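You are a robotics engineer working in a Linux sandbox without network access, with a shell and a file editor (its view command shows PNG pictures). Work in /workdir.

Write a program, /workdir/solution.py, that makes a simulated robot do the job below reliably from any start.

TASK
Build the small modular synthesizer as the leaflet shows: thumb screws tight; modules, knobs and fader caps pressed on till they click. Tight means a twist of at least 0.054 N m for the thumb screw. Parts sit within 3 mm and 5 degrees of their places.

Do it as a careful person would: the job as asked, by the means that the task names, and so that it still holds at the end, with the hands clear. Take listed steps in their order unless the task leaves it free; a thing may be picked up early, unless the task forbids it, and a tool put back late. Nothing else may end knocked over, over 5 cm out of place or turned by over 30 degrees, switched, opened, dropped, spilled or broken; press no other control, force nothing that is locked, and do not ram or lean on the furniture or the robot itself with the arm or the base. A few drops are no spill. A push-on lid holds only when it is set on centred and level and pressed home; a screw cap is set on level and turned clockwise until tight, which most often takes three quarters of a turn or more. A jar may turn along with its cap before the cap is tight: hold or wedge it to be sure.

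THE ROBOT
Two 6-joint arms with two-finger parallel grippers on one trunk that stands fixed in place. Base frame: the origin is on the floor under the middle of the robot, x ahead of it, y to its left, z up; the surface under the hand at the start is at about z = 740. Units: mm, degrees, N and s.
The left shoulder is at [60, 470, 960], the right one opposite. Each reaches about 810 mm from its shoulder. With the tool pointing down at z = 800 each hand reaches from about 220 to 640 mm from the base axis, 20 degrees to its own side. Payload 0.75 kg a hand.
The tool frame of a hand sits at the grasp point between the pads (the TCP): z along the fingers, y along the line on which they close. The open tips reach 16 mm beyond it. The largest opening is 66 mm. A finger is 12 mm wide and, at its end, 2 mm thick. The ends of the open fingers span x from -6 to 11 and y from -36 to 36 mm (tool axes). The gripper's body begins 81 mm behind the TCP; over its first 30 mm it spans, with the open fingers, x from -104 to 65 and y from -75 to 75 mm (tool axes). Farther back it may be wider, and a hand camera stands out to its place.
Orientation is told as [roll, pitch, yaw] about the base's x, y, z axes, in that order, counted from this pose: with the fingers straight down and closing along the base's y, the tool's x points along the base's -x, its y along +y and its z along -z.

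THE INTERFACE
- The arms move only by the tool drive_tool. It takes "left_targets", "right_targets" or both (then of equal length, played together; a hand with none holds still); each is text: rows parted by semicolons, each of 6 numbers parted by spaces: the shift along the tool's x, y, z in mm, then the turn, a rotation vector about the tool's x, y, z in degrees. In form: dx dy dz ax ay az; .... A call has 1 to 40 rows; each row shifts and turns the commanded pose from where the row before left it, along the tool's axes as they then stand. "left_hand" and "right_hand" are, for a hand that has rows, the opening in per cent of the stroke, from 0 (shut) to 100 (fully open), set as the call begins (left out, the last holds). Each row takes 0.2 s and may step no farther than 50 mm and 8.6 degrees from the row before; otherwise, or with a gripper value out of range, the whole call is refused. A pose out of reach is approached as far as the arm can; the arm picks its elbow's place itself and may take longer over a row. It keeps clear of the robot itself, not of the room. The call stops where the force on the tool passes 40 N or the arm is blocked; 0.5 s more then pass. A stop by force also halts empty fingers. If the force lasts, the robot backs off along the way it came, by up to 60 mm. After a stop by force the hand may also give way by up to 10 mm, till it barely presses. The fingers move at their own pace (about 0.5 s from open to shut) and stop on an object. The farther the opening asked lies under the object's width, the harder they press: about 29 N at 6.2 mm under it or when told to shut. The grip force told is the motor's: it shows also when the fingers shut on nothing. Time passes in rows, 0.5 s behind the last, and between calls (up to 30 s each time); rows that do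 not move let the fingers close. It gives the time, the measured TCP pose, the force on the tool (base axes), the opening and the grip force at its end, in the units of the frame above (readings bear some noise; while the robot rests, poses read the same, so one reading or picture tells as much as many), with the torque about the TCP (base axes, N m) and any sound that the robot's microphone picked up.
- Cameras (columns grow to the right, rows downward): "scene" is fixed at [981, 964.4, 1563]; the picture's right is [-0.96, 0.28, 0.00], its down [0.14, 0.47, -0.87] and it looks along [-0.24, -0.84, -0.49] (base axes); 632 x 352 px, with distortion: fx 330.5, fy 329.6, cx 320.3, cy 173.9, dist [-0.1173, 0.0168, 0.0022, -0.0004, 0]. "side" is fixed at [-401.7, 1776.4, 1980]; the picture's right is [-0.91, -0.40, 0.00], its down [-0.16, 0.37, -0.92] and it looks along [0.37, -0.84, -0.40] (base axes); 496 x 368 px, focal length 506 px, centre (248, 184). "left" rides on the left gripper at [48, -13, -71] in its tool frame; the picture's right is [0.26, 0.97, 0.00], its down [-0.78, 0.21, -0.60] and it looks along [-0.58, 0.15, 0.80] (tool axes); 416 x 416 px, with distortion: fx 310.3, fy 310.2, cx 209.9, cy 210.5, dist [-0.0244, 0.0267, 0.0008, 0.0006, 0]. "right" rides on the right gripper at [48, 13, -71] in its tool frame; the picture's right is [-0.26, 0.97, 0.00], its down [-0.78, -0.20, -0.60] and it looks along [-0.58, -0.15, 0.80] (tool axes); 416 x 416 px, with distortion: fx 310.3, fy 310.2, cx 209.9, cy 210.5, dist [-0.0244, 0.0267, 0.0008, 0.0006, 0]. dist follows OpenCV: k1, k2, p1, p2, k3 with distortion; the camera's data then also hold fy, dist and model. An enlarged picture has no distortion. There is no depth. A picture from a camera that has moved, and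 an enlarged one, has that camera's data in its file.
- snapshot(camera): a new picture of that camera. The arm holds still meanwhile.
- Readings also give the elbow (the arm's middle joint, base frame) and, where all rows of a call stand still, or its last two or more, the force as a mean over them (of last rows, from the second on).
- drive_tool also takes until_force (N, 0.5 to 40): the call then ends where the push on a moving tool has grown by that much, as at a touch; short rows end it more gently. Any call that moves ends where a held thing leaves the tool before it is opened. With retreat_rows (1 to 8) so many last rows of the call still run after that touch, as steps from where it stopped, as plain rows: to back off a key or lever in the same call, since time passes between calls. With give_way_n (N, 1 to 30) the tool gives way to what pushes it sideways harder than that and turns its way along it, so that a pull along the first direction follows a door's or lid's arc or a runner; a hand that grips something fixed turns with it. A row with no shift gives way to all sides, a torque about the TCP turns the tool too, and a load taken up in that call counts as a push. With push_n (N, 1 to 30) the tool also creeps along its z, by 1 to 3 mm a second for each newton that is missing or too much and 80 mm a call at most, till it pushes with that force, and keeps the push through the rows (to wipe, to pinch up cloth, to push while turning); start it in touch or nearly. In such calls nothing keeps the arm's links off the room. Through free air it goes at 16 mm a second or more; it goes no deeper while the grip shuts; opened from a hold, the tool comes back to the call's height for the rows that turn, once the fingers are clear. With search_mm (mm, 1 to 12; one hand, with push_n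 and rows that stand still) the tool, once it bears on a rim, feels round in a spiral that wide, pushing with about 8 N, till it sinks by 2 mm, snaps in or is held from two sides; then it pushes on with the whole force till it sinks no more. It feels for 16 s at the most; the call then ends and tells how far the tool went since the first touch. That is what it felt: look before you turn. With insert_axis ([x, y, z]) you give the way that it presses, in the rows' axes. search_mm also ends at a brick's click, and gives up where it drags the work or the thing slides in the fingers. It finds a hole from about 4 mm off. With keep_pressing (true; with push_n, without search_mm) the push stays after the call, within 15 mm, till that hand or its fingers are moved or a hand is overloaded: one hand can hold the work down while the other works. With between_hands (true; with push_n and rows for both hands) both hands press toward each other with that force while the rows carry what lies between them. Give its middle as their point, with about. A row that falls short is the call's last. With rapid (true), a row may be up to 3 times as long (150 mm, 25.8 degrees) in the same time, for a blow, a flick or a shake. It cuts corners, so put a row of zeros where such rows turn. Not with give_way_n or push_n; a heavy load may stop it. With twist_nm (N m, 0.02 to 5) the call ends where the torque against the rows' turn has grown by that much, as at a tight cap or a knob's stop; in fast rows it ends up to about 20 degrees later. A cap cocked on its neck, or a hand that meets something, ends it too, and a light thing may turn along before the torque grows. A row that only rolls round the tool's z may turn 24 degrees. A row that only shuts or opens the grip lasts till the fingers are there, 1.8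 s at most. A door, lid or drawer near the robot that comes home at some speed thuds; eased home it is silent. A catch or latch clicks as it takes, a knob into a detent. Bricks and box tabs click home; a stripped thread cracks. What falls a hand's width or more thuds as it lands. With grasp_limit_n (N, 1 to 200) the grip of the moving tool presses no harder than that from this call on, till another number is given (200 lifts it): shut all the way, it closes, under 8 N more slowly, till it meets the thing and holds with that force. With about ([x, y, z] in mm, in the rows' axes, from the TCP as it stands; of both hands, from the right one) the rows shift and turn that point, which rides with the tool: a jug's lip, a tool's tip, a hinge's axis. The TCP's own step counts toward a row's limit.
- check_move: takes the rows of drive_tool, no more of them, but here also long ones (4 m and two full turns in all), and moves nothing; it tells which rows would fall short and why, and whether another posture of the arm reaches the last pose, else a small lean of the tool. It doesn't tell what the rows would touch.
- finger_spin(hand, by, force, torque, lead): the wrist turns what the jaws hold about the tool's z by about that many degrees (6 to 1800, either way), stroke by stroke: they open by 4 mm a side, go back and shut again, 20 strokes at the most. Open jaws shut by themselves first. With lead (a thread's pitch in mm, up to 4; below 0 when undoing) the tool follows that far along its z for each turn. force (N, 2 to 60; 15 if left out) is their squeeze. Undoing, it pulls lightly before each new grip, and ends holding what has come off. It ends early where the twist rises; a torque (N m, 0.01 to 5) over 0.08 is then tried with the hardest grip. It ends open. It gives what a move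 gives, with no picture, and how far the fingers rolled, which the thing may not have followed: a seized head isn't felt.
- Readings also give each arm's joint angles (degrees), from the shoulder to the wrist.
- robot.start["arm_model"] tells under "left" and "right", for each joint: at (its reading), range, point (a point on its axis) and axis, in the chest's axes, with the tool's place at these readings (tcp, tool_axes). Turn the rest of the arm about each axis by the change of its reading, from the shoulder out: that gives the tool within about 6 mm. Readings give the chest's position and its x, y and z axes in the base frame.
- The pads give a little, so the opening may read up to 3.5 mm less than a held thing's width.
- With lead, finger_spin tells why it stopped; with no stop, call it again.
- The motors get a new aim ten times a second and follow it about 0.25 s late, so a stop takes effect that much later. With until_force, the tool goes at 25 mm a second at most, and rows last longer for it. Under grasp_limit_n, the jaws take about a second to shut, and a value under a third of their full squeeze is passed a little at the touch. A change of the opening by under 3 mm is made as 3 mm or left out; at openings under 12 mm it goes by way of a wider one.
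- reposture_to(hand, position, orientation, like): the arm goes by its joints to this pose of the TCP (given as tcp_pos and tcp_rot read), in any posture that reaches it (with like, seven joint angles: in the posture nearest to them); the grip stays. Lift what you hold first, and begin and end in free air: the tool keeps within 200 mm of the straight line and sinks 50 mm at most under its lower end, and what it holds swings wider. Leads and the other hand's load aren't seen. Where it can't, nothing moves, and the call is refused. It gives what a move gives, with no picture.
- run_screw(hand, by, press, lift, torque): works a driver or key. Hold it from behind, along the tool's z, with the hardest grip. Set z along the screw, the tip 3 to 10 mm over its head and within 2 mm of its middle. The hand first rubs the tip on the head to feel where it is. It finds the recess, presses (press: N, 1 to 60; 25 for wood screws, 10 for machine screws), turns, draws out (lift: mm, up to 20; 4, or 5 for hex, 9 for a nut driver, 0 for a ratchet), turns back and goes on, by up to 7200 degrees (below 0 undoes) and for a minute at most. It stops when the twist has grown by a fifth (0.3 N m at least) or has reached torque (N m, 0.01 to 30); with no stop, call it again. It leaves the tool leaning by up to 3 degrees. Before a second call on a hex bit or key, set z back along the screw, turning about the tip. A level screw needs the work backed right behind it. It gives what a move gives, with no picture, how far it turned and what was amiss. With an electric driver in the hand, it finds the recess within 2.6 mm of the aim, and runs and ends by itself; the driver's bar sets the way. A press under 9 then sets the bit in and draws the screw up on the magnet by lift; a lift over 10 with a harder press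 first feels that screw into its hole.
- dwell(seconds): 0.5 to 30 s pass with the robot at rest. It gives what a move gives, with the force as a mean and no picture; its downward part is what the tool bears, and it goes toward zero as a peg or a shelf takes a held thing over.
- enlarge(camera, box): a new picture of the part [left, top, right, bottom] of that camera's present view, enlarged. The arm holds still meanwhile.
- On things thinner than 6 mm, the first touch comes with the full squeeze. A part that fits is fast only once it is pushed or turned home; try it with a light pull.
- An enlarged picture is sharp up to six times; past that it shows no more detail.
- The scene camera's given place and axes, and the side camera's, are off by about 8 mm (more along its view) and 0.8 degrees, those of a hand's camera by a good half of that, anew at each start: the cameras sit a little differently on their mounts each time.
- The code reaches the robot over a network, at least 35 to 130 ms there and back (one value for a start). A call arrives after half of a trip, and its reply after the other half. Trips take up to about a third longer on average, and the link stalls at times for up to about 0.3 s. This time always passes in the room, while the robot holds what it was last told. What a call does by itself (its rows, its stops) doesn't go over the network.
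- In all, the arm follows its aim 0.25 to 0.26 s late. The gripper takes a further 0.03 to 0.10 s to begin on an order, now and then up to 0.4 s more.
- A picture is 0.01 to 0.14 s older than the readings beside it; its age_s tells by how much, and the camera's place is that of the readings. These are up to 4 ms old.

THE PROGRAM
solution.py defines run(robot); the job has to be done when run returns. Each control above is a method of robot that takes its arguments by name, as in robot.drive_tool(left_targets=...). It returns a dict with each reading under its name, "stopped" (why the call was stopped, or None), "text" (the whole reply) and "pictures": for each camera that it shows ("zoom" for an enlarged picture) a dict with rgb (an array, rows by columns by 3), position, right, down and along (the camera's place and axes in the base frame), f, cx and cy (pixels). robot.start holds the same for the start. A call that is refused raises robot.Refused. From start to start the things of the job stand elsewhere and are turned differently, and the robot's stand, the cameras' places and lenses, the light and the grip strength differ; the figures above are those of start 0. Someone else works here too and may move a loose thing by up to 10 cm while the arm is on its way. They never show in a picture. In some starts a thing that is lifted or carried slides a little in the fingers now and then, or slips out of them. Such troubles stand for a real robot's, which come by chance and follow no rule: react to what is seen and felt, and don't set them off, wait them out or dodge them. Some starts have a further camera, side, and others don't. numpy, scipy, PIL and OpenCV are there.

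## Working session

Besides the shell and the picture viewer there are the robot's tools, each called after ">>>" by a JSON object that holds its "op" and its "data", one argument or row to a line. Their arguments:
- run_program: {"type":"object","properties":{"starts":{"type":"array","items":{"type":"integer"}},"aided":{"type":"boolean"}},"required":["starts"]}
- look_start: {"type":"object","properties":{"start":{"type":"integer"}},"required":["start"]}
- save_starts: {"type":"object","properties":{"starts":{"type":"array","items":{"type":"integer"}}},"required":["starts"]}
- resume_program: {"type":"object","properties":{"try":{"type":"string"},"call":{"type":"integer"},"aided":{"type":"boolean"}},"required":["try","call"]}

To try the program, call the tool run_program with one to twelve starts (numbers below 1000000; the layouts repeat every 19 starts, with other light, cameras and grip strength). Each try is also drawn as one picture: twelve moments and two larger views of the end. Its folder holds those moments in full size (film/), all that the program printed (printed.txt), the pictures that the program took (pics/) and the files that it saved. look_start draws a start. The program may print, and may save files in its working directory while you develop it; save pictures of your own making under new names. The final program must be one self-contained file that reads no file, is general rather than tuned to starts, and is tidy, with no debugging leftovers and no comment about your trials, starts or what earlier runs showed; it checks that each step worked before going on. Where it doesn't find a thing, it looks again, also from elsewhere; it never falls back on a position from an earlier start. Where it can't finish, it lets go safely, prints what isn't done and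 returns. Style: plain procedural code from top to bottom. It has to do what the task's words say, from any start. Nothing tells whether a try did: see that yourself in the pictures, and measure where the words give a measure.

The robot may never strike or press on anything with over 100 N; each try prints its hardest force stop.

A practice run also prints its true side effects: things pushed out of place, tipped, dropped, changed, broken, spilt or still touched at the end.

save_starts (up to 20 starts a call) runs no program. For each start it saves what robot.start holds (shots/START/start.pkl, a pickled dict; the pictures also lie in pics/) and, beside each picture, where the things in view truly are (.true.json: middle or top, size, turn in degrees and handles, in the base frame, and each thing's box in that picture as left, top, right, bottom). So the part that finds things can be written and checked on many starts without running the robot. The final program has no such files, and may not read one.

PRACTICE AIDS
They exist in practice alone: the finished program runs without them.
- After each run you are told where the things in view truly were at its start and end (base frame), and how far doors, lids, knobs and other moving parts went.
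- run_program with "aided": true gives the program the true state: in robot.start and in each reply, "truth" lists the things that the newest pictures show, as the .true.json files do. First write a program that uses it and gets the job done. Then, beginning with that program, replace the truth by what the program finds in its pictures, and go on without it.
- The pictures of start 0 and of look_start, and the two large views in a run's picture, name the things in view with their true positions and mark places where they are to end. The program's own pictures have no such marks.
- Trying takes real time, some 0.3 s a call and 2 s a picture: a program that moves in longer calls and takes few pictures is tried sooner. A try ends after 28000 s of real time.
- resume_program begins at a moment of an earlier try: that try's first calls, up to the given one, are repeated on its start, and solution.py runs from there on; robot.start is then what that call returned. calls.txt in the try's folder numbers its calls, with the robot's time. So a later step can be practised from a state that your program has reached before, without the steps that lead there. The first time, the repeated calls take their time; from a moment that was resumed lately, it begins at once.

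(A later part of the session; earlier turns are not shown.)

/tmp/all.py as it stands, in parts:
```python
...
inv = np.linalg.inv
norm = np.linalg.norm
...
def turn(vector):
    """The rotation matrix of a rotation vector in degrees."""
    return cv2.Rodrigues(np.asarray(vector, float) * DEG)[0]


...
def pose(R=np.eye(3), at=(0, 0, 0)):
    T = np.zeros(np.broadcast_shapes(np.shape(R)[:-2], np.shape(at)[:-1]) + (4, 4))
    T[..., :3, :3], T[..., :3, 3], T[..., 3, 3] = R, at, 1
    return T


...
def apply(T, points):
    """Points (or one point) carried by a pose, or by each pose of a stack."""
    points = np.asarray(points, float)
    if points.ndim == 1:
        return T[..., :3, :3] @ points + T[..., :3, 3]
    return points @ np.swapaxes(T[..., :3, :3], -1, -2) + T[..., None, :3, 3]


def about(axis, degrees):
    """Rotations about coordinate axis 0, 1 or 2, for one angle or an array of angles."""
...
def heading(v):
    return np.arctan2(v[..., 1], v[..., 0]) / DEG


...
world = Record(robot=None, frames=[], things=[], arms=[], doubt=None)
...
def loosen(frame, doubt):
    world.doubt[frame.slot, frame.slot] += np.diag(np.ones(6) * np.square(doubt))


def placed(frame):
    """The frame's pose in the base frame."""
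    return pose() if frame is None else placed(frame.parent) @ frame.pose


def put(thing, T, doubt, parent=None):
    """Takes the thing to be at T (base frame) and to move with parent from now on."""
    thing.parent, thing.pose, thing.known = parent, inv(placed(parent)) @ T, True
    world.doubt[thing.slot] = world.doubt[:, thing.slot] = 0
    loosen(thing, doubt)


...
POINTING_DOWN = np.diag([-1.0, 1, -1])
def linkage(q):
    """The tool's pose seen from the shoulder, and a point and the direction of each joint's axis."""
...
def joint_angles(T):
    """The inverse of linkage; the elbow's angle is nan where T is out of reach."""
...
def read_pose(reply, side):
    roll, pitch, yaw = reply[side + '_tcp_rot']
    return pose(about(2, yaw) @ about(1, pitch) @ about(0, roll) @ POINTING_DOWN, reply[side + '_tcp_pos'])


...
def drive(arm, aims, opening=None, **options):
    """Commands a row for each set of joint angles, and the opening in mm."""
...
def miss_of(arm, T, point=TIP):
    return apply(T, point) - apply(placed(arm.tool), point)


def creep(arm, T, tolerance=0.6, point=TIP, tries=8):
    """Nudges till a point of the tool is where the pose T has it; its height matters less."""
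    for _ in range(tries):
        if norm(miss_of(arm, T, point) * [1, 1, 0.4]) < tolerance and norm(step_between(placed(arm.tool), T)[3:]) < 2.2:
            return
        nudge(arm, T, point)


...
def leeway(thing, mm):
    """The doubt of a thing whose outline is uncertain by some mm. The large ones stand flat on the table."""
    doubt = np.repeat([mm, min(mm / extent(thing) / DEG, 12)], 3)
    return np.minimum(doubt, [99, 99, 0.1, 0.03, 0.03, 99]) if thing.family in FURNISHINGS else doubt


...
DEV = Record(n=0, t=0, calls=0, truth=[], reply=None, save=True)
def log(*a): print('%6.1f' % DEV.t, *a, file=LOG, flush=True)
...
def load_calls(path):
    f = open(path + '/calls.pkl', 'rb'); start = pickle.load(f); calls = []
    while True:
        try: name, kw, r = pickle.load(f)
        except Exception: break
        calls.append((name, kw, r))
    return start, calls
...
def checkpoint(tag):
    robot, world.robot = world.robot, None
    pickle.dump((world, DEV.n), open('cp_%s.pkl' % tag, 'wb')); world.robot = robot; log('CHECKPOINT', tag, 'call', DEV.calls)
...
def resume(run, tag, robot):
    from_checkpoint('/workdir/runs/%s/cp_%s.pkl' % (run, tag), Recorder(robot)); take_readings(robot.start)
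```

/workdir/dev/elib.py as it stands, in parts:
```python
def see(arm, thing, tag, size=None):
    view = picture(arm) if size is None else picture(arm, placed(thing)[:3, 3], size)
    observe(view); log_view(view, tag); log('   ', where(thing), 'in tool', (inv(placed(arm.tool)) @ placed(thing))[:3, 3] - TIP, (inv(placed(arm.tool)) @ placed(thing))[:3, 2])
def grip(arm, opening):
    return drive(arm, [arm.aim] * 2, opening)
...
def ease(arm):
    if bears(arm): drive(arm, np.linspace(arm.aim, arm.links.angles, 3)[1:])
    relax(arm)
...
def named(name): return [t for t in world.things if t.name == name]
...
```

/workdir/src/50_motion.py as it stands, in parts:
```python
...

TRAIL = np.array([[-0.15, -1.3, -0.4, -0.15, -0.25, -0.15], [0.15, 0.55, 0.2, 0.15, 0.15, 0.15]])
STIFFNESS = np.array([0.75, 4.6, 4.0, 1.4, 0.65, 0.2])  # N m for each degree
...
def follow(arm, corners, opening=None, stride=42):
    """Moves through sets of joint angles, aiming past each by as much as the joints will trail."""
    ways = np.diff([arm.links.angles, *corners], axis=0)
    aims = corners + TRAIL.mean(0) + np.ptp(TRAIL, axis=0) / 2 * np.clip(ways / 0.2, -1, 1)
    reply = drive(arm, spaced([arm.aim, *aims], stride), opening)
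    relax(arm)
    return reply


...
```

```bash
cd /workdir; cat src/70_plan.py dev/devlib.py build.py dev/off.py dev/e2.py dev/cmp.py dev/layouts.py
```

```text
# ---------------------------------------------------------------- planning grasps

def grasps_of(family):
    """The ways to pinch a thing: the tool's poses in the thing's axes, the widths held and what each way costs."""
    leans, rows = range(-180, 180, 10), []
    pinches = {  # heading of the closing line, width, place of the fingertips, their depth beyond it, leans, cost
        'module': [(yaw, 10.4, (0, 53, 9), 3, range(-50, 51, 10), 0) for yaw in (0, 180)],
        'cheek': [(90, 16, (0, y, z), 0, leans, abs(y) / 40) for y in range(-60, 61, 20) for z in (15, 9, -9)],
        'screw': [(0, 14, (0, 0, 0), depth, leans, cost) for depth, cost in ((4, 0), (2, 0.3))],
        'knob': [(0, 18, (0, 0, 0), depth, leans, cost) for depth, cost in ((3, 0), (1.5, 0.3))],
        'cap': [(yaw, width, (0, 0, 0), depth, leans, cost) for yaw, width in ((0, 18), (90, 12))
                for depth, cost in ((2.5, 0), (0.5, 0.2), (-1.5, 0.5))],
    }
    for yaw, width, place, depth, angles, cost in pinches[family]:
        rows += [(pose(about(2, yaw) @ about(1, lean) @ POINTING_DOWN, place) @ pose(at=depth * Z - TIP), width, cost) for lean in angles]
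    return Record(**dict(zip(('poses', 'widths', 'costs'), map(np.array, zip(*rows)))))


def twins(family):
    """The turns about its own axis that leave a thing as it was."""
    return pose(about(2, np.arange(0, 360, {'screw': 15, 'knob': 15, 'cap': 180, 'cheek': 180}.get(family, 360))))


def way_out(T):
    """The direction, as nearly up as the fingers allow, in which the tool comes and goes."""
    return unit(Z - T[2, 1] * T[:3, 1])


def surroundings(but=()):
    """The shapes and poses of the things on the table and of the robot's body."""
    things = known_things([world.left.tool, world.right.tool, *but])
    return [(thing.shape, placed(thing)) for thing in things] + [(ROBOT_BODY, pose())]


def best_opening(arm, scene, T, width):
    """The clearance of the hand on its way to a grasp, and the opening that gives it."""
    way = shifted(T, np.array([[0], [7], [20], [45]]) * way_out(T))
    return max((min(room(arm, scene, way, width + extra).min(), 4), width + extra) for extra in (4, 7, 13))


def station(thing, T, grasps, lean_cost=1.0, rolls=(0,), cost=0):
    """A pose of a thing, with what each grasp costs each arm there. Collisions are only looked for later."""
    rolled = pose(at=TIP) @ pose(about(0, rolls)) @ pose(at=-TIP)
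    tools = ((T @ twins(thing.family))[:, None, None] @ grasps.poses @ rolled[:, None]).reshape(-1, len(grasps.poses), 4, 4)
    lean = angle_between(tools[..., :3, 2], -Z)
    cost = (cost + lean_cost * (lean / 45) ** 2 + (tools[..., 2, 1] / 0.35) ** 2 + grasps.costs / 2
            + np.resize(np.abs(rolls) / 8, len(tools))[:, None])
    cost[(apply(tools, HAND_BODY['corners'].reshape(-1, 3))[..., 2].min(-1) < TABLE_TOP) | (lean > 75)] = np.inf
    costs = np.array([cost + 1.5 * strain(angles_for(arm, tools)) + 0.5 * strain(angles_for(arm, shifted(tools, 25 * Z))) for arm in world.arms])
    return Record(pose=T, tools=tools, costs=costs, openings={}, scene=None)


def free_spots(thing):
    """Places on the table to set a thing down: one for each arm and one between them."""
    spots = np.insert(grid(np.arange(250, 540, 15), np.arange(-420, 421, 15)).reshape(-1, 2), 2, TABLE_TOP + 5, 1)
    size = extent(thing)
    gaps = np.minimum(clearance(scenery(surroundings([thing, world.table])), spots, size + 80), spots[:, 0] - TABLE_EDGE + 30) - size
    reach = np.array([np.maximum(abs(norm(spots[:, :2] - arm.shoulder[:2, 3], axis=1) - 430) - 80, 0) for arm in world.arms])
    return [spots[np.argmax(gaps - 0.4 * far - 500 * (gaps < 12))] - 5 * Z for far in (*reach, reach.max(0))]


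def free_rack_holes():
    boards = [placed(thing) for thing in known_things() if thing.family == 'board']
    others = scenery([(thing.shape, placed(thing)) for thing in known_things() if thing.family != 'board'])
    return [hole for T in boards for hole in apply(T, RACK_HOLES) if clearance(others, hole + 8 * Z) > 10]


def way_stations(thing, grasps):
    """The poses in which a thing can be left to be grasped anew."""
    rests = {'cheek': [(UPRIGHT, 23, 0), (ON_SIDE, 8, 0), (ON_END, 70, 1), (ON_END.T, 70, 1)], 'module': [],
             'screw': [(ON_SIDE, 7, 0)]}.get(thing.family, [(R, height, 0) for R, height, _ in RESTS[thing.family][1:]])
    stations = [station(thing, pose(about(2, yaw) @ R, spot + height * Z), grasps, cost=cost)
                for spot in free_spots(thing) for R, height, cost in rests
                for yaw in range(0, 360 // len(twins(thing.family)) if abs(R[2, 2]) > 0.9 else 360, 30)]
    if thing.family == 'screw':
        stations += [station(thing, pose(at=hole + 8.5 * Z), grasps, cost=0.5) for hole in free_rack_holes()]
    return stations


def plan(thing, goal):
    """The first carry of the cheapest series, three at most, that brings a thing to its goal; or None."""
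    grasps, around = grasps_of(thing.family), surroundings([thing])
    stations = [station(thing, placed(thing), grasps, rolls=(0,) if thing.family in ('screw', 'knob') else (0, -8, 8, -16, 16, -24, 24)),
                station(thing, goal, grasps, 6.0), *way_stations(thing, grasps)]
    costs = np.array([one.costs.min(1).ravel() for one in stations])
    for _ in range(4000):
        to_go = [costs[1]]  # for each arm and grasp, with the thing in hand and 0, 1 or 2 stops ahead
        for _ in range(2):
            to_go.append(np.min(costs[2:] + np.min(costs[2:] + to_go[-1], 1, keepdims=True) + 2, 0, initial=np.inf))
        stops = np.argmin([np.min(costs[0] + ahead) for ahead in to_go])
        if np.min(costs[0] + to_go[stops]) == np.inf:
            break
        steps, at = [], 0
        for left in range(stops, -1, -1):
            hold = np.argmin(costs[at] + to_go[left])
            then = 2 + np.argmin(costs[2:, hold] + np.min(costs[2:] + to_go[left - 1], 1)) if left else 1
            steps, at = steps + [(at, hold), (then, hold)], then
        ends = []
        for at, hold in steps:
            one, (side, grasp) = stations[at], divmod(hold, len(grasps.poses))
            key = side, one.costs[side, :, grasp].argmin(), grasp
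            if key in one.openings:
                ends.append(Record(arm=world.arms[side], tool=one.tools[key[1:]], opening=one.openings[key], target=one.pose,
                                   grasp=grasps.poses[grasp], width=grasps.widths[grasp]))
                continue
            one.scene = one.scene or scenery(around + [(thing.shape, one.pose)])
            gap, one.openings[key] = best_opening(world.arms[side], one.scene, one.tools[key[1:]], grasps.widths[grasp])
            one.costs[key] += np.inf if gap < 0.4 else 0.5 * max(3 - gap, 0) ** 2
            costs[at] = one.costs.min(1).ravel()
        if len(ends) == len(steps):
            log_plan(thing, ends, np.min(costs[0] + to_go[stops]), sum(len(one.openings) for one in stations))  # dev
            return Record(**{**vars(ends[0]), 'target': ends[1].tool @ inv(ends[1].grasp), 'final': stops == 0})
    return None


# ---------------------------------------------------------------- dev only
import pickle, time, os
np.set_printoptions(precision=2, suppress=True, linewidth=220)
LOG = open(os.environ.get('DEVLOG', 'log.txt'), 'a')
DEV = Record(n=0, t=0, calls=0, truth=[], reply=None, save=True)
def log(*a): print('%6.1f' % DEV.t, *a, file=LOG, flush=True)
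def log_reply(arm, r, aim, rows):
    DEV.t = r['time']; DEV.reply = r
    extra = [l for l in r['text'].split('\n') if not l.startswith(('left_', 'right_', 'time', 'stops so', 'chest', 'head', 'left joints', 'right joints'))]
    log('   .', arm.name[0], rows, apply(placed(arm.tool), TIP).round(1), 'lag', (aim - arm.links.angles), 'F', arm.force.round(0), 'w', arm.width, r[arm.name + '_grip_force'], *extra)
def draw(view, text=''):
    im = cv2.resize(np.clip(view.rgb, 0, 255).astype(np.uint8), (624, 624), interpolation=cv2.INTER_CUBIC)[..., ::-1].copy(); z = 624 / view.size[0]
    if hasattr(view, 'edges'):
        for u, f in zip(project(view, view.edges.point) * 0 + view.edges.pixel, view.found):
            cv2.circle(im, tuple(np.round(((u + .5) * z - .5) * 16).astype(int)), 14, (0, 255, 0) if f else (255, 0, 255), -1, cv2.LINE_AA, 4)
    cv2.putText(im, text, (4, 616), 0, .6, (0, 255, 255), 1, cv2.LINE_AA)
    return im
def where(t):
    T = placed(t); return '%s %s yaw %.1f tilt %.1f' % (t.name, T[:3, 3].round(1), heading(T[:3, 0]), angle_between(T[:3, 2], Z))
class Recorder:
    def __init__(s, robot):
        s.robot, s.start, s.Refused, s.f = robot, robot.start, robot.Refused, open('calls.pkl', 'wb'); pickle.dump(robot.start, s.f)
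    def __getattr__(s, name):
        def call(**kw):
            r = getattr(s.robot, name)(**kw); DEV.calls += 1
            pics = {k: {**p, 'rgb': cv2.imencode('.png', p['rgb'])[1]} for k, p in (r.get('pictures') or {}).items()}
            pickle.dump((name, kw, {**r, 'pictures': pics}), s.f); s.f.flush()
            if r.get('truth'): DEV.truth = r['truth']
            return r
        return call


NAMES = {'small synthesizer case': 'case', 'walnut cheek': 'cheek', 'oscillator module': 'red module', 'filter module': 'blue module', 'envelope module': 'yellow module',
         'mixer module': 'green module', 'output module': 'white module', 'thumb screw': 'screw', 'red topped knob': 'red knob', 'blue topped knob': 'blue knob',
         'yellow topped knob': 'yellow knob', 'white topped knob': 'white knob', 'green fader cap': 'cap'}
def load_calls(path):
    f = open(path + '/calls.pkl', 'rb'); start = pickle.load(f); calls = []
    while True:
        try: name, kw, r = pickle.load(f)
        except Exception: break
        calls.append((name, kw, r))
    return start, calls
def decoded(p): return {**p, 'rgb': cv2.imdecode(p['rgb'], 1)}
def true_pose(t):
    kind = NAMES.get(t['name'], {'module holder': 'holder', 'knob board': 'board'}.get(t['name']))
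    if kind is None or t['tilt'] > 1: return kind, None
    dz = {'case': -22, 'holder': -17, 'module': 3, 'screw': 6.5, 'board': -10.5}.get(kind.split()[-1], 0)
    return kind, pose(about(2, t['yaw']), np.add(t['centre'], dz * Z))
def sheet(ims, path, cols=3):
    ims = ims + [ims[0] * 0] * (-len(ims) % cols)
    cv2.imwrite(path, np.vstack([np.hstack(ims[i:i + cols]) for i in range(0, len(ims), cols)]))
def wire(im, view, thing, T, colour, text=''):
    z = im.shape[1] / view.size[0]
    for c in thing.shape['corners'][:4 if thing.family in ('module', 'case', 'board') else 3]:
        u = (project(view, apply(T, c)) + .5) * z - .5
        for a, b in BLOCK_EDGES: cv2.line(im, tuple(np.clip(u[a] * 8, -1e6, 1e6).astype(int)), tuple(np.clip(u[b] * 8, -1e6, 1e6).astype(int)), colour, 1, cv2.LINE_AA, 3)
    cv2.putText(im, text, tuple(np.clip(project(view, T[:3, 3]) * z + 10, -1e4, 1e4).astype(int)), 0, .5, (255, 255, 255), 1, cv2.LINE_AA)
def colour_stats(v, stats, but=()):
    likeness(v); sc = scene_of(known_things(but)); px = grid(np.arange(0, v.size[0], 2), np.arange(0, v.size[1], 2)); _, first, facing = rendered(v, sc, px)
    paint = sc['paint'][first]; seen = colours_at(v.rgb, px)
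    for k, n in enumerate(PAINTS):
        for up in (0, 1):
            m = cv2.erode(np.uint8((paint == k) & ((facing[..., 2] > .7) == up)), np.ones((3, 3))) > 0
            if m.sum() > 8: stats.setdefault((n, up), []).append(np.median(np.log(seen[m] + 12) - v.tint, 0))
def show_stats(stats):
    for (n, up), a in sorted(stats.items()):
        a = np.array(a); g = a - np.log(np.add(PAINT[n], 12)); l = g.mean(1); c = g - l[:, None]
        print('%-7s' % n, 'top ' if up else 'side', '%3d' % len(a), (np.exp(np.median(a, 0)) - 12).round(0), 'light', np.percentile(l, [3, 50, 97]), 'chroma', np.median(c, 0), 'sd', c.std(0))
def log_view(view, text=''):
    DEV.n += 1
    log('view', DEV.n, text, ' '.join('%s:%.2f' % (t.name.replace(' ', '_'), t.support) for t in known_things() if t.support is not None))
    if DEV.save: cv2.imwrite('v%03d.jpg' % DEV.n, draw(view, '%d %s' % (DEV.n, text)))
def log_fits(thing, all_clues, fits):
    log('fits', thing.name, ' | '.join('s%.2f a%.2f %s tilt %.0f hz %.0f hx %.0f' % (f.support, f.area, f.pose[:3, 3].round(0), angle_between(f.pose[:3, 2], Z), heading(f.pose[:3, 2]), heading(f.pose[:3, 0])) for f in fits[:1] + [g for g in fits if norm(step_between(g.pose, fits[0].pose)[:5]) > 25 or thing.family == 'module' and norm(step_between(g.pose, fits[0].pose)) > 25][:1]))
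    if DEV.save:
        saved = belief(); ims = []; put(thing, fits[0].pose, 0)
        for c in all_clues: fit(c.view, [thing]); ims.append(draw(c.view, thing.name))
        restore(saved); thing.known = False; DEV.n += 1; cv2.imwrite('f%03d.jpg' % DEV.n, np.hstack(ims[-2:]))
def log_plan(thing, ends, cost, checks):
    log('plan', where(thing), 'cost %.1f checks %d' % (cost, checks), ' > '.join('%s %s lean %.0f/%.0f op %.0f' % (e.arm.name[0], e.target[:3, 3].round(), angle_between(e.tool[:3, 2], -Z), np.arcsin(e.tool[2, 1]) / DEG, e.opening - e.width) for e in ends))
def checkpoint(tag):
    robot, world.robot = world.robot, None
    pickle.dump((world, DEV.n), open('cp_%s.pkl' % tag, 'wb')); world.robot = robot; log('CHECKPOINT', tag, 'call', DEV.calls)
def from_checkpoint(path, robot):
    w, DEV.n = pickle.load(open(path, 'rb')) if isinstance(path, str) else pickle.loads(path); vars(world).update(vars(w)); world.robot = robot
    for t in world.things: t.shape = SHAPES[t.name]
    for a in world.arms:
        if not hasattr(a, 'lens'): a.lens = load_calls(os.path.dirname(path))[0]['pictures'][a.name]
def resume(run, tag, robot):
    from_checkpoint('/workdir/runs/%s/cp_%s.pkl' % (run, tag), Recorder(robot)); take_readings(robot.start)
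#!/usr/bin/env python3
"""build.py [experiment.py | final]: writes solution.py"""
import glob,sys
src=''.join(open(f).read() for f in sorted(glob.glob('/workdir/src/*.py')))
if sys.argv[1:]==['final']: src=''.join(l for l in src.splitlines(True) if not l.rstrip().endswith('# dev')).rstrip()+'\n'
else: src+=open('/workdir/dev/devlib.py').read()+''.join(open(f).read() for f in sys.argv[1:])
open('/workdir/solution.py','w').write(src); compile(src,'solution.py','exec'); print(len(src.splitlines()),'lines')
import os,glob,sys
os.environ.setdefault('DEVLOG','/dev/stdout'); os.environ['OMP_NUM_THREADS']='1'
_src=''.join(open(f).read() for f in sorted(glob.glob('/workdir/src/*.py')))+open('/workdir/dev/devlib.py').read()
open('/tmp/all.py','w').write(_src); exec(compile(_src,'/tmp/all.py','exec'))


def run(robot):
    begin(Recorder(robot)); t0=time.process_time()
    log('survey', survey(), time.process_time()-t0)
    for arm in world.arms: log(arm.name, arm.links.offsets, step_between(arm.shoulder, arm.base.pose))
    for t in world.things: log('THING', t.known, where(t))
    park(world.right); checkpoint('survey')
import sys
exec(open('/workdir/dev/off.py').read()); exec(open('/workdir/dev/layouts.py').read())
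for run in sys.argv[1:]:
    s=int(run.split('start')[1].strip('/'))%19
    from_checkpoint(f'/workdir/runs/{run}/cp_survey.pkl',None)
    case,board,holder,T=layout(s)
    A=case@inv(placed(world.case)); print(run,'layout',s,'frame',step_between(placed(world.case),case))
    used=set()
    for t in T:
        k=NAMES.get(t['name'])
        if not k or k=='case': continue
        c=[(norm((A@placed(x))[:2,3]-t['centre'][:2]),i) for i,x in enumerate(world.things) if x.name==k and x.known]
        d,i=min(c) if c else (999,-1); used.add(i)
        x=world.things[i]; tl=angle_between(placed(x)[:3,2],Z)
        if d>10 or abs(tl-t['tilt'])>6: print('  BAD',k,t['centre'],'tilt',t['tilt'],'d %.1f'%d,where(x))
    print('  unmatched',[where(x) for i,x in enumerate(world.things) if i not in used and x.name in NAMES.values() and x.name!='case'])
import json,glob
def layout(s):
    seen={}
    for f in glob.glob(f'/workdir/shots/{s}/pics/*.true.json'):
        for t in json.load(open(f))['things']: seen[(t['name'],tuple(t['centre']))]=t
    T=list(seen.values()); get=lambda n:[t for t in T if t['name']==n]
    case=true_pose(get('small synthesizer case')[0])[1]; ch=sorted(get('walnut cheek'),key=lambda t:t['centre'][0])
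    board=pose(at=(ch[0]['centre'][0]-58,ch[0]['centre'][1],740)); w=get('output module')[0]
    holder=pose(about(2,w['yaw']),(*w['centre'][:2],740))@pose(at=-3*X)
    return case,board,holder,T
```

```bash
cd /workdir; grep -n -A14 'CHECKPOINT seated_screw' runs/020_start19/log.txt | cut -c1-420; python3 - <<'E'
exec(open('/workdir/dev/off.py').read())
s,c=load_calls('runs/020_start19')
for i,(n,kw,r) in enumerate(c):
    if n=='finger_spin': print(kw, r['text']); print([k for k in r]); print(c[i-3][2]['text'])
E
```

```text
96: 690.0 CHECKPOINT seated_screw call 65
97- 753.3    . r 0 [237.2 -73.4 794.3] lag [  -0.51    0.25    0.95   -0.5    -1.53 -101.74] F [-3. -5.  2.] w 13.3 12.8 fingers rolled: 74.0 strokes: 5 stopped: the arm has no room for the strokes
98- 754.5    . r 2 [237.1 -73.  794.2] lag [ 0.   -0.01 -0.   -0.11  0.1   0.19] F [-0. -1.  2.] w 27.3 0.0
99- 756.2    . r 5 [237.7 -72.3 840.5] lag [ 0.   -1.14 -0.36 -0.09  0.23  0.08] F [ 1.  1. -6.] w 27.3 0.0
100- 756.2 view 132 left case:0.93 green_module:0.89 white_module:0.95 cheek:1.00 screw:0.56
101- 756.2     screw [237.8 -72.1 797.6] yaw -160.6 tilt 6.6 in tool [ 1.57  2.58 43.04] [ 0.06 -0.02 -1.  ]
102- 756.2 TRUTH [('thumb screw', [401.0, -181.0, 755.0], 57.0, 90), ('thumb screw', [230.0, -81.0, 793.0], 160.0, 0), ('thumb screw', [373.0, -291.0, 763.0], -90.0, 0)]
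103- 756.2 plan white knob [ 262.6 -165.   756.9] yaw -0.0 tilt 0.6 cost 0.0 checks 2 r [ 263. -165.  757.] lean 1/0 op 13 > r [298. -77. 797.] lean 1/0 op 13
104- 760.4    . r 15 [ 263.6 -163.1  801.3] lag [-0.13 -1.08  0.46 -0.26 -0.38 -0.39] F [ 5.  7. -4.] w 31.3 0.0
105- 760.4 view 133 pre board:1.00 white_knob:0.83
106- 760.4     white knob [ 262.5 -165.1  756.7] yaw -0.1 tilt 0.1 in tool [ 1.56 -1.93 44.38] [ 0.01  0.01 -1.  ]
107- 762.0    . r 4 [ 261.  -165.9  782.8] lag [-0.09  0.2  -0.06 -0.17  0.16  0.37] F [ 0. -0.  3.] w 31.3 0.1
108- 762.0       miss [1.43 0.83 2.89]
109- 763.0    . r 2 [ 263.5 -165.6  775.1] lag [-0.1   0.46 -0.06  0.39 -0.11 -0.56] F [1. 2. 3.] w 31.3 0.1
110- 763.0       miss [-1.06  0.53  0.61]
{'hand': 'right', 'by': 1080, 'force': 15, 'torque': 0.07, 'lead': 1.0} time: 753.3
left_tcp_pos: [326.5, 412.0, 969.6]
left_tcp_rot: [-4.3, -1.5, 2.3]
left_ft_force: [-1.0, 0.2, 0.8]
left_mean force: [0.06, 0.09, 0.1]
left_moment: [0.0, 0.0, 0.02]
left_gripper_width: 66.0
left_grip_force: 0.2
left_joint angles: [9.4, -14.9, 0.0, 123.7, 4.2, 69.1, 10.2]
left_elbow: [40.9, 472.8, 1264.9]
right_tcp_pos: [229.9, -78.9, 810.3]
right_tcp_rot: [-5.7, -2.1, -113.2]
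right_ft_force: [-1.9, -4.4, 0.7]
right_mean force: [-3.14, -5.48, 1.69]
right_moment: [0.24, -0.17, -0.05]
right_gripper_width: 13.3
right_grip_force: 12.8
right_joint angles: [63.9, 29.0, 0.0, 99.0, 6.9, 54.5, 173.1]
right_elbow: [147.0, -293.1, 1194.0]
chest position: [0.1, 0.1, 960.0]
chest axes: [[1.0, 0.0, 0.0], [0.0, 1.0, 0.0], [0.0, 0.0, 1.0]]
fingers rolled: 74.0
strokes: 5
stopped: the arm has no room for the strokes
['stopped', 'text', 'time', 'left_tcp_pos', 'left_tcp_rot', 'left_ft_force', 'left_mean force', 'left_moment', 'left_gripper_width', 'left_grip_force', 'left_joint angles', 'left_elbow', 'right_tcp_pos', 'right_tcp_rot', 'right_ft_force', 'right_mean force', 'right_moment', 'right_gripper_width', 'right_grip_force', 'right_joint angles', 'right_elbow', 'chest position', 'chest axes', 'fingers rolled', 'strokes', 'truth', 'pictures']
time: 689.0
left_tcp_pos: [326.3, 411.8, 969.4]
left_tcp_rot: [-4.3, -1.4, 2.3]
left_ft_force: [0.5, 0.1, -0.4]
left_moment: [0.05, 0.0, -0.02]
left_gripper_width: 66.0
left_grip_force: 0.1
left_joint angles: [9.4, -14.8, 0.0, 123.7, 4.2, 69.1, 10.2]
left_elbow: [40.9, 472.8, 1264.9]
right_tcp_pos: [233.9, -80.9, 812.9]
right_tcp_rot: [0.1, 5.5, -11.8]
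right_ft_force: [-1.9, -3.0, 5.6]
right_moment: [-0.02, 0.0, 0.0]
right_gripper_width: 12.4
right_grip_force: 33.1
right_joint angles: [63.4, 28.2, 0.0, 99.8, 6.7, 53.5, 71.1]
right_elbow: [147.1, -296.0, 1195.9]
right joints allow a turn about the tool's z of: [100.0, -240.0]
chest position: [0.1, 0.1, 960.0]
chest axes: [[1.0, 0.0, 0.0], [0.0, 1.0, -0.0001], [0.0, 0.0001, 1.0]]
```

```bash
cd /workdir; cat > dev/e6.py <<'E'
def roll(arm, to, step=23.5, **kw):
    n = int(abs(to - arm.aim[5]) / step) + 1
    r = drive(arm, np.linspace(arm.aim, [*arm.aim[:5], to], n + 1)[1:], **kw)
    log('ROLL', arm.links.angles[5].round(1), r[arm.name + '_moment'], r['stopped'], apply(placed(arm.tool), 16.3 * Z)); return r
def run(robot):
    resume('020_start19', 'seated_screw', robot)
    arm = world.right; screw = arm.holds; white = named('white module')[0]
    ease(arm); grip(arm, 24); put(screw, placed(white) @ pose(at=(0, -57, 13)), (.3, .3, 2, 1, 1, 1), white); arm.holds = None
    for k in range(7):
        roll(arm, -160)
        T = pose(about(2, heading(-placed(arm.tool)[:3, 0])) @ POINTING_DOWN, placed(screw)[:3, 3] + 13.3 * Z)
        creep(arm, T, 0.8, 16.3 * Z, 4); log('MISS', miss_of(arm, T, 16.3 * Z))
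        drive(arm, [arm.aim] * 2, 0, grasp_limit_n=22)
        for to in (-80, 0, 80, 160):
            r = roll(arm, to, twist_nm=0.06)
            if r['stopped']: break
        grip(arm, 24); loosen(screw, (.1, .1, 2, 0, 0, 0)); see(arm, screw, 'turned', 90)
        log('TRUTH', [t for t in DEV.truth if t['name'] == 'thumb screw' and t['centre'][2] > 780], (inv(placed(white)) @ placed(screw))[:3, 3])
        checkpoint('turn%d' % k)
E
python3 build.py dev/elib.py dev/e6.py
```

```text
1516 lines
```

>>> {"op": "resume_program", "data": {
  "try": "020_start19",
  "call": 543,
  "aided": true
}}

```text
start 19: the program ran to its end; ended at 816 s after 82 calls; force stops 0; side effects: none; picture: runs/021_start19/film.png
truly, at the start (base frame, mm): small synthesizer case middle [456.0, 41.0, 762.0], turned -92.0 degrees; walnut cheek middle [438.0, -255.0, 772.0], turned 0.0 degrees; walnut cheek middle [498.0, -255.0, 772.0], turned 0.0 degrees; oscillator module middle [329.0, 330.0, 773.0], turned 0.0 degrees; filter module middle [462.0, 330.0, 773.0], turned 0.0 degrees; envelope module middle [526.0, 330.0, 773.0], turned 0.0 degrees; mixer module middle [260.0, 330.0, 773.0], turned 0.0 degrees; output module middle [398.0, 330.0, 773.0], turned 0.0 degrees; thumb screw middle [408.0, -211.0, 755.0], turned 62.0 degrees; thumb screw middle [352.0, -325.0, 755.0], turned 138.0 degrees; thumb screw middle [375.0, -255.0, 763.0], turned -90.0 degrees; thumb screw middle [375.0, -291.0, 763.0], turned -90.0 degrees; thumb screw middle [406.0, -294.0, 755.0], turned 37.0 degrees; red topped knob middle [265.0, -230.0, 757.0], turned -90.0 degrees; red topped knob middle [320.0, -280.0, 757.0], turned -90.0 degrees; blue topped knob middle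 [339.0, -368.0, 748.0], turned 80.0 degrees
truly, at the end (base frame, mm): small synthesizer case middle [287.0, 16.0, 762.0], turned -89.0 degrees; walnut cheek middle [288.0, -125.0, 771.0], turned 91.0 degrees; walnut cheek middle [286.0, 156.0, 771.0], turned -89.0 degrees; oscillator module middle [329.0, 331.0, 773.0], turned 0.0 degrees; filter module middle [462.0, 330.0, 773.0], turned 0.0 degrees; envelope module middle [526.0, 330.0, 773.0], turned 0.0 degrees; mixer module middle [287.0, -38.0, 783.0], turned -88.0 degrees; output module middle [288.0, -87.0, 783.0], turned -88.0 degrees; thumb screw middle [401.0, -181.0, 755.0], turned 57.0 degrees; thumb screw middle [350.0, -326.0, 755.0], turned 138.0 degrees; thumb screw middle [231.0, -88.0, 788.0], turned -148.0 degrees; thumb screw middle [373.0, -291.0, 763.0], turned -90.0 degrees; thumb screw middle [404.0, -294.0, 755.0], turned 37.0 degrees; red topped knob middle [318.0, -280.0, 757.0], turned -90.0 degrees; blue topped knob middle [339.0, -368.0, 748.0], turned 80.0 degrees; blue topped knob middle [318.0, -180.0, 757.0], turned -90.0 degrees
```

```bash
cd /workdir; cut -c1-260 runs/021_start19/log.txt | grep -E 'ROLL|MISS|TRUTH|heard|stopped'; cat runs/021_start19/printed.txt | tail -5; ls runs/021_start19
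```

```text
 695.1 ROLL -159.3 [0.12, 0.04, -0.06] None [239.75 -78.14 793.94]
 700.0 MISS [-0.51  1.77  4.  ]
 703.4 ROLL -80.0 [0.12, 0.01, 0.0] None [234.43 -76.71 790.65]
 704.9 ROLL -0.4 [0.12, -0.17, 0.1] None [236.55 -77.97 790.34]
 706.3 ROLL 79.9 [0.38, -0.06, -0.07] None [237.36 -80.18 790.4 ]
 708.2 ROLL 160.5 [0.27, -0.04, -0.07] None [235.6  -81.37 790.21]
 709.5 TRUTH [{'name': 'thumb screw', 'centre': [230.0, -84.0, 792.0], 'size': [14.0, 14.0, 24.0], 'yaw': -100.0, 'tilt': 0, 'foot_top_z': [780.0, 804.0]}] [ -0.04 -56.96  12.01]
 713.2 ROLL -159.2 [0.21, -0.12, -0.02] None [235.47 -81.04 789.31]
 718.1 MISS [0.6  0.17 2.43]
 721.9 ROLL -80.3 [0.11, -0.06, 0.01] None [235.84 -79.44 791.29]
 723.7 ROLL -0.5 [0.3, -0.12, 0.0] None [235.92 -79.56 791.2 ]
 725.6 ROLL 79.4 [0.16, -0.14, 0.08] None [235.87 -79.56 791.02]
 727.4 ROLL 159.7 [0.03, -0.05, 0.0] None [235.87 -79.53 790.79]
 728.6 TRUTH [{'name': 'thumb screw', 'centre': [230.0, -84.0, 791.0], 'size': [14.0, 14.0, 24.0], 'yaw': -60.0, 'tilt': 0, 'foot_top_z': [779.0, 803.0]}] [ -0.07 -56.9   11.59]
 732.5 ROLL -160.0 [0.25, -0.11, -0.03] None [235.52 -80.86 789.83]
 737.4 MISS [0.35 0.13 2.39]
 740.6 ROLL -80.2 [0.0, 0.03, -0.06] None [235.91 -79.55 790.52]
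 742.5 ROLL -0.6 [-0.01, 0.08, -0.02] None [235.89 -79.41 790.28]
 744.4 ROLL 79.3 [-0.1, 0.08, 0.0] None [235.87 -79.56 790.09]
 746.2 ROLL 159.6 [0.06, -0.1, -0.01] None [235.85 -79.55 789.78]
 747.4 TRUTH [{'name': 'thumb screw', 'centre': [230.0, -84.0, 791.0], 'size': [14.0, 14.0, 24.0], 'yaw': -27.0, 'tilt': 0, 'foot_top_z': [779.0, 803.0]}] [ -0.03 -56.89  11.07]
 751.1 ROLL -159.1 [0.26, -0.06, -0.06] None [235.75 -81.03 788.03]
 752.3 MISS [ 0.54  0.41 -0.72]
 755.7 ROLL -80.5 [0.23, -0.26, 0.08] None [237.14 -80.21 795.09]
 757.2 ROLL -0.5 [0.21, -0.19, 0.08] None [235.43 -80.46 795.01]
 758.6 ROLL 79.8 [-0.22, 0.19, -0.02] None [234.75 -79.12 795.07]
 760.4 ROLL 159.6 [0.12, 0.03, -0.04] None [236.1  -78.59 795.09]
 761.6 TRUTH [{'name': 'thumb screw', 'centre': [230.0, -84.0, 790.0], 'size': [14.0, 14.0, 24.0], 'yaw': 16.0, 'tilt': 0, 'foot_top_z': [778.0, 802.0]}] [ -0.11 -56.9   10.6 ]
 765.2 ROLL -159.5 [0.2, -0.18, 0.06] None [237.41 -78.16 796.24]
 768.9 MISS [-0.24 -0.53  1.23]
 772.0 ROLL -80.3 [0.34, -0.04, -0.04] None [236.69 -79.74 789.57]
 773.9 ROLL -0.6 [0.07, -0.1, 0.05] None [236.22 -79.92 789.41]
 776.1 ROLL 79.6 [0.02, 0.08, -0.02] None [235.62 -79.32 789.15]
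 778.4 ROLL 159.7 [-0.05, 0.08, -0.02] None [236.11 -79.   788.99]
 779.6 TRUTH [{'name': 'thumb screw', 'centre': [230.0, -84.0, 790.0], 'size': [14.0, 14.0, 24.0], 'yaw': 60.0, 'tilt': 0, 'foot_top_z': [777.0, 802.0]}] [ -0.08 -56.89  10.57]
 783.3 ROLL -159.3 [-0.17, 0.05, 0.03] None [237.35 -79.83 788.19]
 788.0 MISS [-0.88 -0.35 -4.33]
 791.3 ROLL -80.6 [0.27, -0.13, 0.04] None [236.92 -80.21 796.47]
 793.1 ROLL -0.6 [0.23, -0.09, -0.02] None [235.68 -80.25 796.61]
 794.9 ROLL 79.1 [-0.21, 0.04, 0.05] None [235.05 -79.32 796.55]
 796.8 ROLL 159.2 [-0.22, 0.1, 0.0] None [236.26 -78.56 796.56]
 798.0 TRUTH [{'name': 'thumb screw', 'centre': [230.0, -84.0, 789.0], 'size': [14.0, 14.0, 24.0], 'yaw': 106.0, 'tilt': 0, 'foot_top_z': [777.0, 801.0]}] [ -0.2  -56.93   9.37]
 801.6 ROLL -160.2 [-0.17, 0.23, -0.05] None [237.23 -78.35 797.25]
 806.5 MISS [-1.06 -2.04 -5.14]
 809.4 ROLL -80.3 [0.18, -0.2, 0.1] None [237.07 -80.09 795.68]
 810.9 ROLL -0.2 [-0.02, -0.05, 0.08] None [235.59 -80.35 795.71]
 812.3 ROLL 79.6 [-0.23, 0.18, 0.04] None [235.11 -79.23 795.7 ]
 814.6    . r 4 [233.4 -70.3 797.9] lag [-0.57 -1.07  0.17 -0.37  0.46  2.51] F [-1. -1. -0.] w 0.0 0.5 stopped in row 4 (right hand): the held thing left the tool; the commanded pose is now the measured one
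 814.6 ROLL 157.5 [-0.08, -0.01, 0.07] stopped in row 4 (right hand): the held thing left the tool; the commanded pose is now the measured one [233.05 -73.48 797.88]
 815.8 TRUTH [{'name': 'thumb screw', 'centre': [231.0, -88.0, 788.0], 'size': [14.0, 14.0, 24.0], 'yaw': -148.0, 'tilt': 0, 'foot_top_z': [776.0, 800.0]}] [ -0.21 -56.93   9.41]
calls.pkl
calls.txt
cp_turn0.pkl
cp_turn1.pkl
cp_turn2.pkl
cp_turn3.pkl
cp_turn4.pkl
cp_turn5.pkl
cp_turn6.pkl
film
film.png
log.txt
pics
printed.txt
solution.py
v132.jpg
v133.jpg
v134.jpg
v135.jpg
v136.jpg
v137.jpg
v138.jpg
```

```bash
cd /workdir
cut -c1-200 runs/021_start19/log.txt | sed -n '1,9p;88,130p'; grep -n CHECK runs/021_start19/log.txt
```

```text
 691.2    . r 2 [238.  -76.7 795. ] lag [-0.01  0.01 -0.   -0.01 -0.02  0.04] F [ 0. -0.  2.] w 12.4 33.6
 692.5    . r 2 [238.  -76.7 794.8] lag [-0.01 -0.03  0.01 -0.01 -0.02  0.04] F [-0.  0.  1.] w 24.5 0.1
 695.1    . r 10 [242.3 -76.3 793.7] lag [-0.02 -0.04 -0.09  0.03  0.07 -0.71] F [-0. -0.  1.] w 24.5 0.1
 695.1 ROLL -159.3 [0.12, 0.04, -0.06] None [239.75 -78.14 793.94]
 696.3    . r 3 [239.9 -74.4 796.4] lag [ 0.06 -1.28  0.39  0.01 -0.41 -0.06] F [ 4. 10. -5.] w 24.5 0.1
 697.5    . r 3 [239.1 -78.  791.1] lag [ 0.12  0.15 -0.08 -0.07  0.26  0.16] F [-2. -3.  2.] w 24.5 0.1
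 698.7    . r 3 [240.4 -73.6 798.5] lag [ 0.09 -0.87 -0.05  0.04 -0.06 -0.03] F [ 3.  8. -4.] w 24.5 0.1
 700.0    . r 3 [240.3 -77.4 791.1] lag [ 0.21  0.07 -0.15 -0.12  0.35  0.34] F [1. 2. 3.] w 24.5 0.1
 700.0 MISS [-0.51  1.77  4.  ]
 768.9    . r 3 [239.3 -76.9 791. ] lag [-0.04  0.52 -0.56  0.03  0.4  -0.12] F [1. 0. 4.] w 24.2 0.1
 768.9 MISS [-0.24 -0.53  1.23]
 770.6    . r 2 [239.1 -77.  789.7] lag [ 0.01  0.39 -0.41 -0.15 -0.16  0.04] F [-0. -0.  4.] w 12.1 20.2
 772.0    . r 4 [239.2 -81.7 789.5] lag [-0.02  0.37 -0.42  0.03 -0.27  0.32] F [-3. -7.  4.] w 12.1 20.0
 772.0 ROLL -80.3 [0.34, -0.04, -0.04] None [236.69 -79.74 789.57]
 773.9    . r 4 [234.7 -82.7 789.4] lag [-0.02  0.28 -0.29 -0.09 -0.55  0.56] F [-4. -7.  6.] w 12.1 20.0
 773.9 ROLL -0.6 [0.07, -0.1, 0.05] None [236.22 -79.92 789.41]
 776.1    . r 4 [232.6 -78.3 789.2] lag [-0.11  0.2  -0.2  -0.13 -0.56  0.37] F [-3. -5.  3.] w 12.1 20.2
 776.1 ROLL 79.6 [0.02, 0.08, -0.02] None [235.62 -79.32 789.15]
 778.4    . r 4 [236.6 -75.8 789. ] lag [-0.1   0.14 -0.15 -0.06 -0.49  0.27] F [-2. -2.  4.] w 12.1 20.2
 778.4 ROLL 159.7 [-0.05, 0.08, -0.02] None [236.11 -79.   788.99]
 779.6    . r 2 [236.6 -75.7 788.9] lag [-0.11  0.11 -0.12 -0.04 -0.49 -0.2 ] F [-2. -4.  2.] w 23.9 0.0
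 779.6 view 136 turned case:0.93 green_module:1.00 white_module:1.00 cheek:1.00 screw:0.56
 779.6     screw [236.6 -79.5 795.2] yaw -89.8 tilt 1.1 in tool [-4.11 -0.11 -6.68] [ 0.02 -0.03 -1.  ]
 779.6 TRUTH [{'name': 'thumb screw', 'centre': [230.0, -84.0, 790.0], 'size': [14.0, 14.0, 24.0], 'yaw': 60.0, 'tilt': 0, 'foot_top_z': [777.0, 802.0]}] [ -0.08 -56.89  10.57]
 779.6 CHECKPOINT turn4 call 58
 783.3    . r 14 [239.8 -77.7 788.2] lag [ 0.01  0.05 -0.15  0.16 -0.48 -0.71] F [1. 1. 2.] w 23.9 0.2
 783.3 ROLL -159.3 [-0.17, 0.05, 0.03] None [237.35 -79.83 788.19]
 784.6    . r 3 [237.6 -79.2 792.5] lag [ 0.01 -1.25 -0.12 -0.05 -0.5   0.28] F [ 1.  3. -6.] w 23.9 0.1
 785.6    . r 2 [239.6 -77.3 793.6] lag [ 0.01 -0.96 -0.1  -0.03 -0.25 -0.03] F [ 2.  5. -3.] w 23.9 0.2
 786.8    . r 3 [239.1 -76.8 790. ] lag [ 0.    0.24 -0.07  0.09  0.2  -0.1 ] F [0. 0. 3.] w 23.9 0.0
 788.0    . r 3 [239.9 -77.1 796.5] lag [ 0.01 -0.7  -0.08  0.03 -0.1  -0.42] F [ 3.  9. -4.] w 23.9 0.0
 788.0 MISS [-0.88 -0.35 -4.33]
 789.5    . r 2 [239.2 -77.  796.7] lag [-0.1  -1.22 -0.19 -0.09  0.26 -0.09] F [ 3.  7. -1.] w 12.1 20.0
 791.3    . r 4 [239.5 -82.2 796.4] lag [-0.05 -1.21 -0.25 -0.04  0.1   0.58] F [-1. -0.  1.] w 12.1 19.5
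 791.3 ROLL -80.6 [0.27, -0.13, 0.04] None [236.92 -80.21 796.47]
 793.1    . r 4 [234.2 -83.1 796.6] lag [-0.21 -1.2  -0.24 -0.   -0.07  0.59] F [-2. -4. -0.] w 12.1 20.0
 793.1 ROLL -0.6 [0.23, -0.09, -0.02] None [235.68 -80.25 796.61]
 794.9    . r 4 [232.  -78.4 796.6] lag [-0.3  -1.2  -0.25 -0.11  0.11  0.88] F [-2.  1.  0.] w 12.1 20.3
 794.9 ROLL 79.1 [-0.21, 0.04, 0.05] None [235.05 -79.32 796.55]
 796.8    . r 4 [236.7 -75.4 796.6] lag [-0.19 -1.18 -0.29 -0.12  0.48  0.8 ] F [ 1.  3. -0.] w 12.1 19.9
 796.8 ROLL 159.2 [-0.22, 0.1, 0.0] None [236.26 -78.56 796.56]
 798.0    . r 2 [236.9 -75.4 796.7] lag [-0.16 -1.18 -0.27 -0.13  0.48  0.71] F [ 1.  2. -4.] w 23.9 0.1
 798.0 view 137 turned case:0.86 green_module:0.96 white_module:0.95 cheek:1.00 screw:0.58
 798.0     screw [236.5 -79.5 794. ] yaw -89.8 tilt 1.3 in tool [-4.69 -0.2   2.37] [ 0.03 -0.02 -1.  ]
 798.0 TRUTH [{'name': 'thumb screw', 'centre': [230.0, -84.0, 789.0], 'size': [14.0, 14.0, 24.0], 'yaw': 106.0, 'tilt': 0, 'foot_top_z': [777.0, 801.0]}] [ -0.2  -56.93   9.37]
 798.0 CHECKPOINT turn5 call 70
 801.6    . r 14 [239.6 -76.2 797.3] lag [-0.03 -1.1  -0.25 -0.25  0.49  0.16] F [ 3.  5. -2.] w 23.9 0.1
 801.6 ROLL -160.2 [-0.17, 0.23, -0.05] None [237.23 -78.35 797.25]
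 802.9    . r 3 [239.2 -78.6 787.2] lag [ 0.02 -0.02 -0.12 -0.11 -0.23  0.24] F [-2. -4.  4.] w 23.9 0.1
 804.1    . r 3 [239.5 -75.9 792.6] lag [ 0.   -1.09 -0.09  0.14  0.38  0.45] F [ 1.  2. -5.] w 23.9 0.1
 805.3    . r 3 [239.1 -77.1 788.1] lag [ 0.06 -0.04  0.29  0.02 -0.02  0.05] F [-1. -3.  3.] w 23.9 0.0
 806.5    . r 3 [240.  -75.3 796.1] lag [ 0.06 -0.6   0.18  0.01  0.2   0.25] F [ 2.  8. -5.] w 23.9 0.0
23: 709.5 CHECKPOINT turn0 call 14
44: 728.6 CHECKPOINT turn1 call 26
65: 747.4 CHECKPOINT turn2 call 38
83: 761.6 CHECKPOINT turn3 call 47
103: 779.6 CHECKPOINT turn4 call 58
124: 798.0 CHECKPOINT turn5 call 70
145: 815.8 CHECKPOINT turn6 call 82
```

```bash
cd /workdir; cat > dev/band.py <<'E'
exec(open('/workdir/dev/off.py').read())
rows=[]
for run in sys.argv[1:]:
    s,c=load_calls('runs/'+run)
    for side,out in (('left',1),('right',-1)):
        sg=np.array([-out,1,1,-out,1,-out]); sh=pose(at=(60,470*out,960))
        Q=lambda r: joint_angles(inv(sh)@read_pose(r,side))
        q=Q(s); last=np.zeros(6); pend=np.zeros(6); ok=False
        for n,kw,r in c:
            if side+'_tcp_pos' not in r: continue
            q2=Q(r)
            if n=='drive_tool' and side+'_targets' in kw:
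                T=linkage(q)[0]
                for row in kw[side+'_targets'].split(';'):
                    v=np.array(row.split(),float); T=T@pose(turn(v[3:]),v[:3])
                da=joint_angles(T)-q; dq=q2-q
                pend+=da-dq
                free=r[side+'_ft_force'][2]<7 and not r['stopped']
                for j in range(6):
                    if abs(dq[j])>0.15:
                        if last[j] and free: rows.append((j,np.sign(dq[j]),last[j],abs(dq[j]),pend[j]*np.sign(dq[j]),norm(linkage(q2)[0][:2,3]),out,int(run[:3])))
                        last[j]=np.sign(dq[j]); pend[j]=0
                if not free: last[:]=0
            q=q2
R=np.array(rows); np.save('/tmp/band.npy',R)
for j in range(6):
  for rev in (1,0):
    a=R[(R[:,0]==j)&((R[:,1]!=R[:,2])==rev)&(R[:,3]<3)]
    print('j',j+1,'rev' if rev else 'same',len(a),np.percentile(a[:,4],[10,50,90]),' | '.join('r%d n%d %.2f+-%.2f'%(lo,m.sum(),a[m,4].mean(),a[m,4].std()) for lo in (250,330,410,490) for m in [(a[:,5]>=lo)&(a[:,5]<lo+80)] if m.sum()>2))
E
python3 dev/band.py 014_start19 015_start19 016_start19 019_start19 020_start19 021_start19
```

```text
j 1 rev 59 [-0.22  0.1   0.38] r250 n4 0.05+-0.17 | r330 n6 0.18+-0.17 | r410 n24 0.04+-0.26 | r490 n24 0.12+-0.27
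j 1 same 48 [-0.42 -0.13  0.14] r330 n7 -0.42+-0.42 | r410 n18 -0.06+-0.35 | r490 n18 -0.08+-0.32
j 2 rev 102 [0.76 1.36 1.78] r250 n7 1.12+-0.12 | r330 n20 1.33+-0.17 | r410 n54 1.39+-0.42 | r490 n15 1.49+-0.59
j 2 same 183 [-0.35 -0.09  0.15] r250 n10 -0.09+-0.13 | r330 n34 -0.07+-0.13 | r410 n75 -0.06+-0.27 | r490 n42 -0.11+-0.42
j 3 rev 118 [-0.4   0.3   0.83] r250 n4 0.71+-0.35 | r330 n9 0.66+-0.34 | r410 n43 0.37+-0.44 | r490 n40 0.27+-0.41
j 3 same 138 [-0.73 -0.23  0.26] r250 n5 0.00+-0.27 | r330 n13 -0.21+-0.17 | r410 n46 -0.14+-0.24 | r490 n41 -0.18+-0.39
j 4 rev 209 [-0.15  0.1   0.35] r250 n19 -0.32+-0.82 | r330 n34 0.07+-0.19 | r410 n85 0.11+-0.22 | r490 n52 0.12+-0.32
j 4 same 109 [-0.36 -0.09  0.19] r330 n14 -0.27+-0.43 | r410 n40 -0.10+-0.25 | r490 n41 -0.07+-0.24
j 5 rev 135 [-0.33  0.12  0.52] r250 n7 0.16+-0.12 | r330 n11 0.27+-0.17 | r410 n57 0.12+-0.34 | r490 n41 0.17+-0.37
j 5 same 236 [-0.45 -0.06  0.35] r250 n10 -0.02+-0.35 | r330 n42 -0.06+-0.31 | r410 n103 -0.04+-0.28 | r490 n55 -0.09+-0.29
j 6 rev 217 [-0.27  0.11  0.42] r250 n12 0.14+-0.26 | r330 n32 -0.04+-0.25 | r410 n99 0.10+-0.26 | r490 n53 0.14+-0.28
j 6 same 124 [-0.49 -0.21  0.13] r250 n9 -0.07+-0.62 | r330 n13 -0.31+-0.25 | r410 n54 -0.17+-0.29 | r490 n38 -0.13+-0.29
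```

```bash
cd /workdir; python3 - <<'E'
import re
p='src/50_motion.py'; s=open(p).read()
s=s.replace("TRAIL = np.array([[-0.15, -1.3, -0.4, -0.15, -0.25, -0.15], [0.15, 0.55, 0.2, 0.15, 0.15, 0.15]])","TRAIL = np.array([[-0.1, -1.0, -0.3, -0.08, -0.12, -0.1], [0.1, 0.3, 0.15, 0.08, 0.08, 0.1]])")
s=s.replace("np.ptp(TRAIL, axis=0) / 2 * np.clip","0.8 * np.ptp(TRAIL, axis=0) * np.clip")
open(p,'w').write(s)
E
cat > dev/e6.py <<'E'
def roll(arm, to, step=23.5, **kw):
    n = int(abs(to - arm.aim[5]) / step) + 1
    r = drive(arm, np.linspace(arm.aim, [*arm.aim[:5], to], n + 1)[1:], **kw)
    log('ROLL', arm.links.angles[5].round(1), kw, round(r[arm.name + '_moment'] @ read_pose(r, arm.name)[:3, 2], 3), r['stopped'], apply(placed(arm.tool), 16.3 * Z)); return r
def run(robot):
    resume('021_start19', 'turn5', robot)
    arm = world.right; white = named('white module')[0]; screw = [t for t in named('screw') if t.parent is white][0]
    for k, (tw, step, to) in enumerate(((.04, 23, 160), (.04, 4, -120), (.06, 4, -120), (.08, 4, -120), (.1, 4, -120), (.13, 4, -120), (.2, 4, -120))):
        roll(arm, -160)
        T = pose(about(2, heading(-placed(arm.tool)[:3, 0])) @ POINTING_DOWN, placed(screw)[:3, 3] + 13.3 * Z)
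        creep(arm, T, 0.8, 16.3 * Z, 5); log('MISS', miss_of(arm, T, 16.3 * Z))
        drive(arm, [arm.aim] * 2, 0, grasp_limit_n=200)
        r = roll(arm, to, step, twist_nm=tw)
        grip(arm, 24); loosen(screw, (.1, .1, 2, 0, 0, 0)); loosen(world.case, leeway(world.case, 1)); see(arm, screw, 'turned', 90)
        log('TRUTH', [t for t in DEV.truth if t['name'] == 'thumb screw' and t['centre'][2] > 780], (inv(placed(white)) @ placed(screw))[:3, 3])
E
python3 build.py dev/elib.py dev/e6.py
```

```text
1512 lines
```

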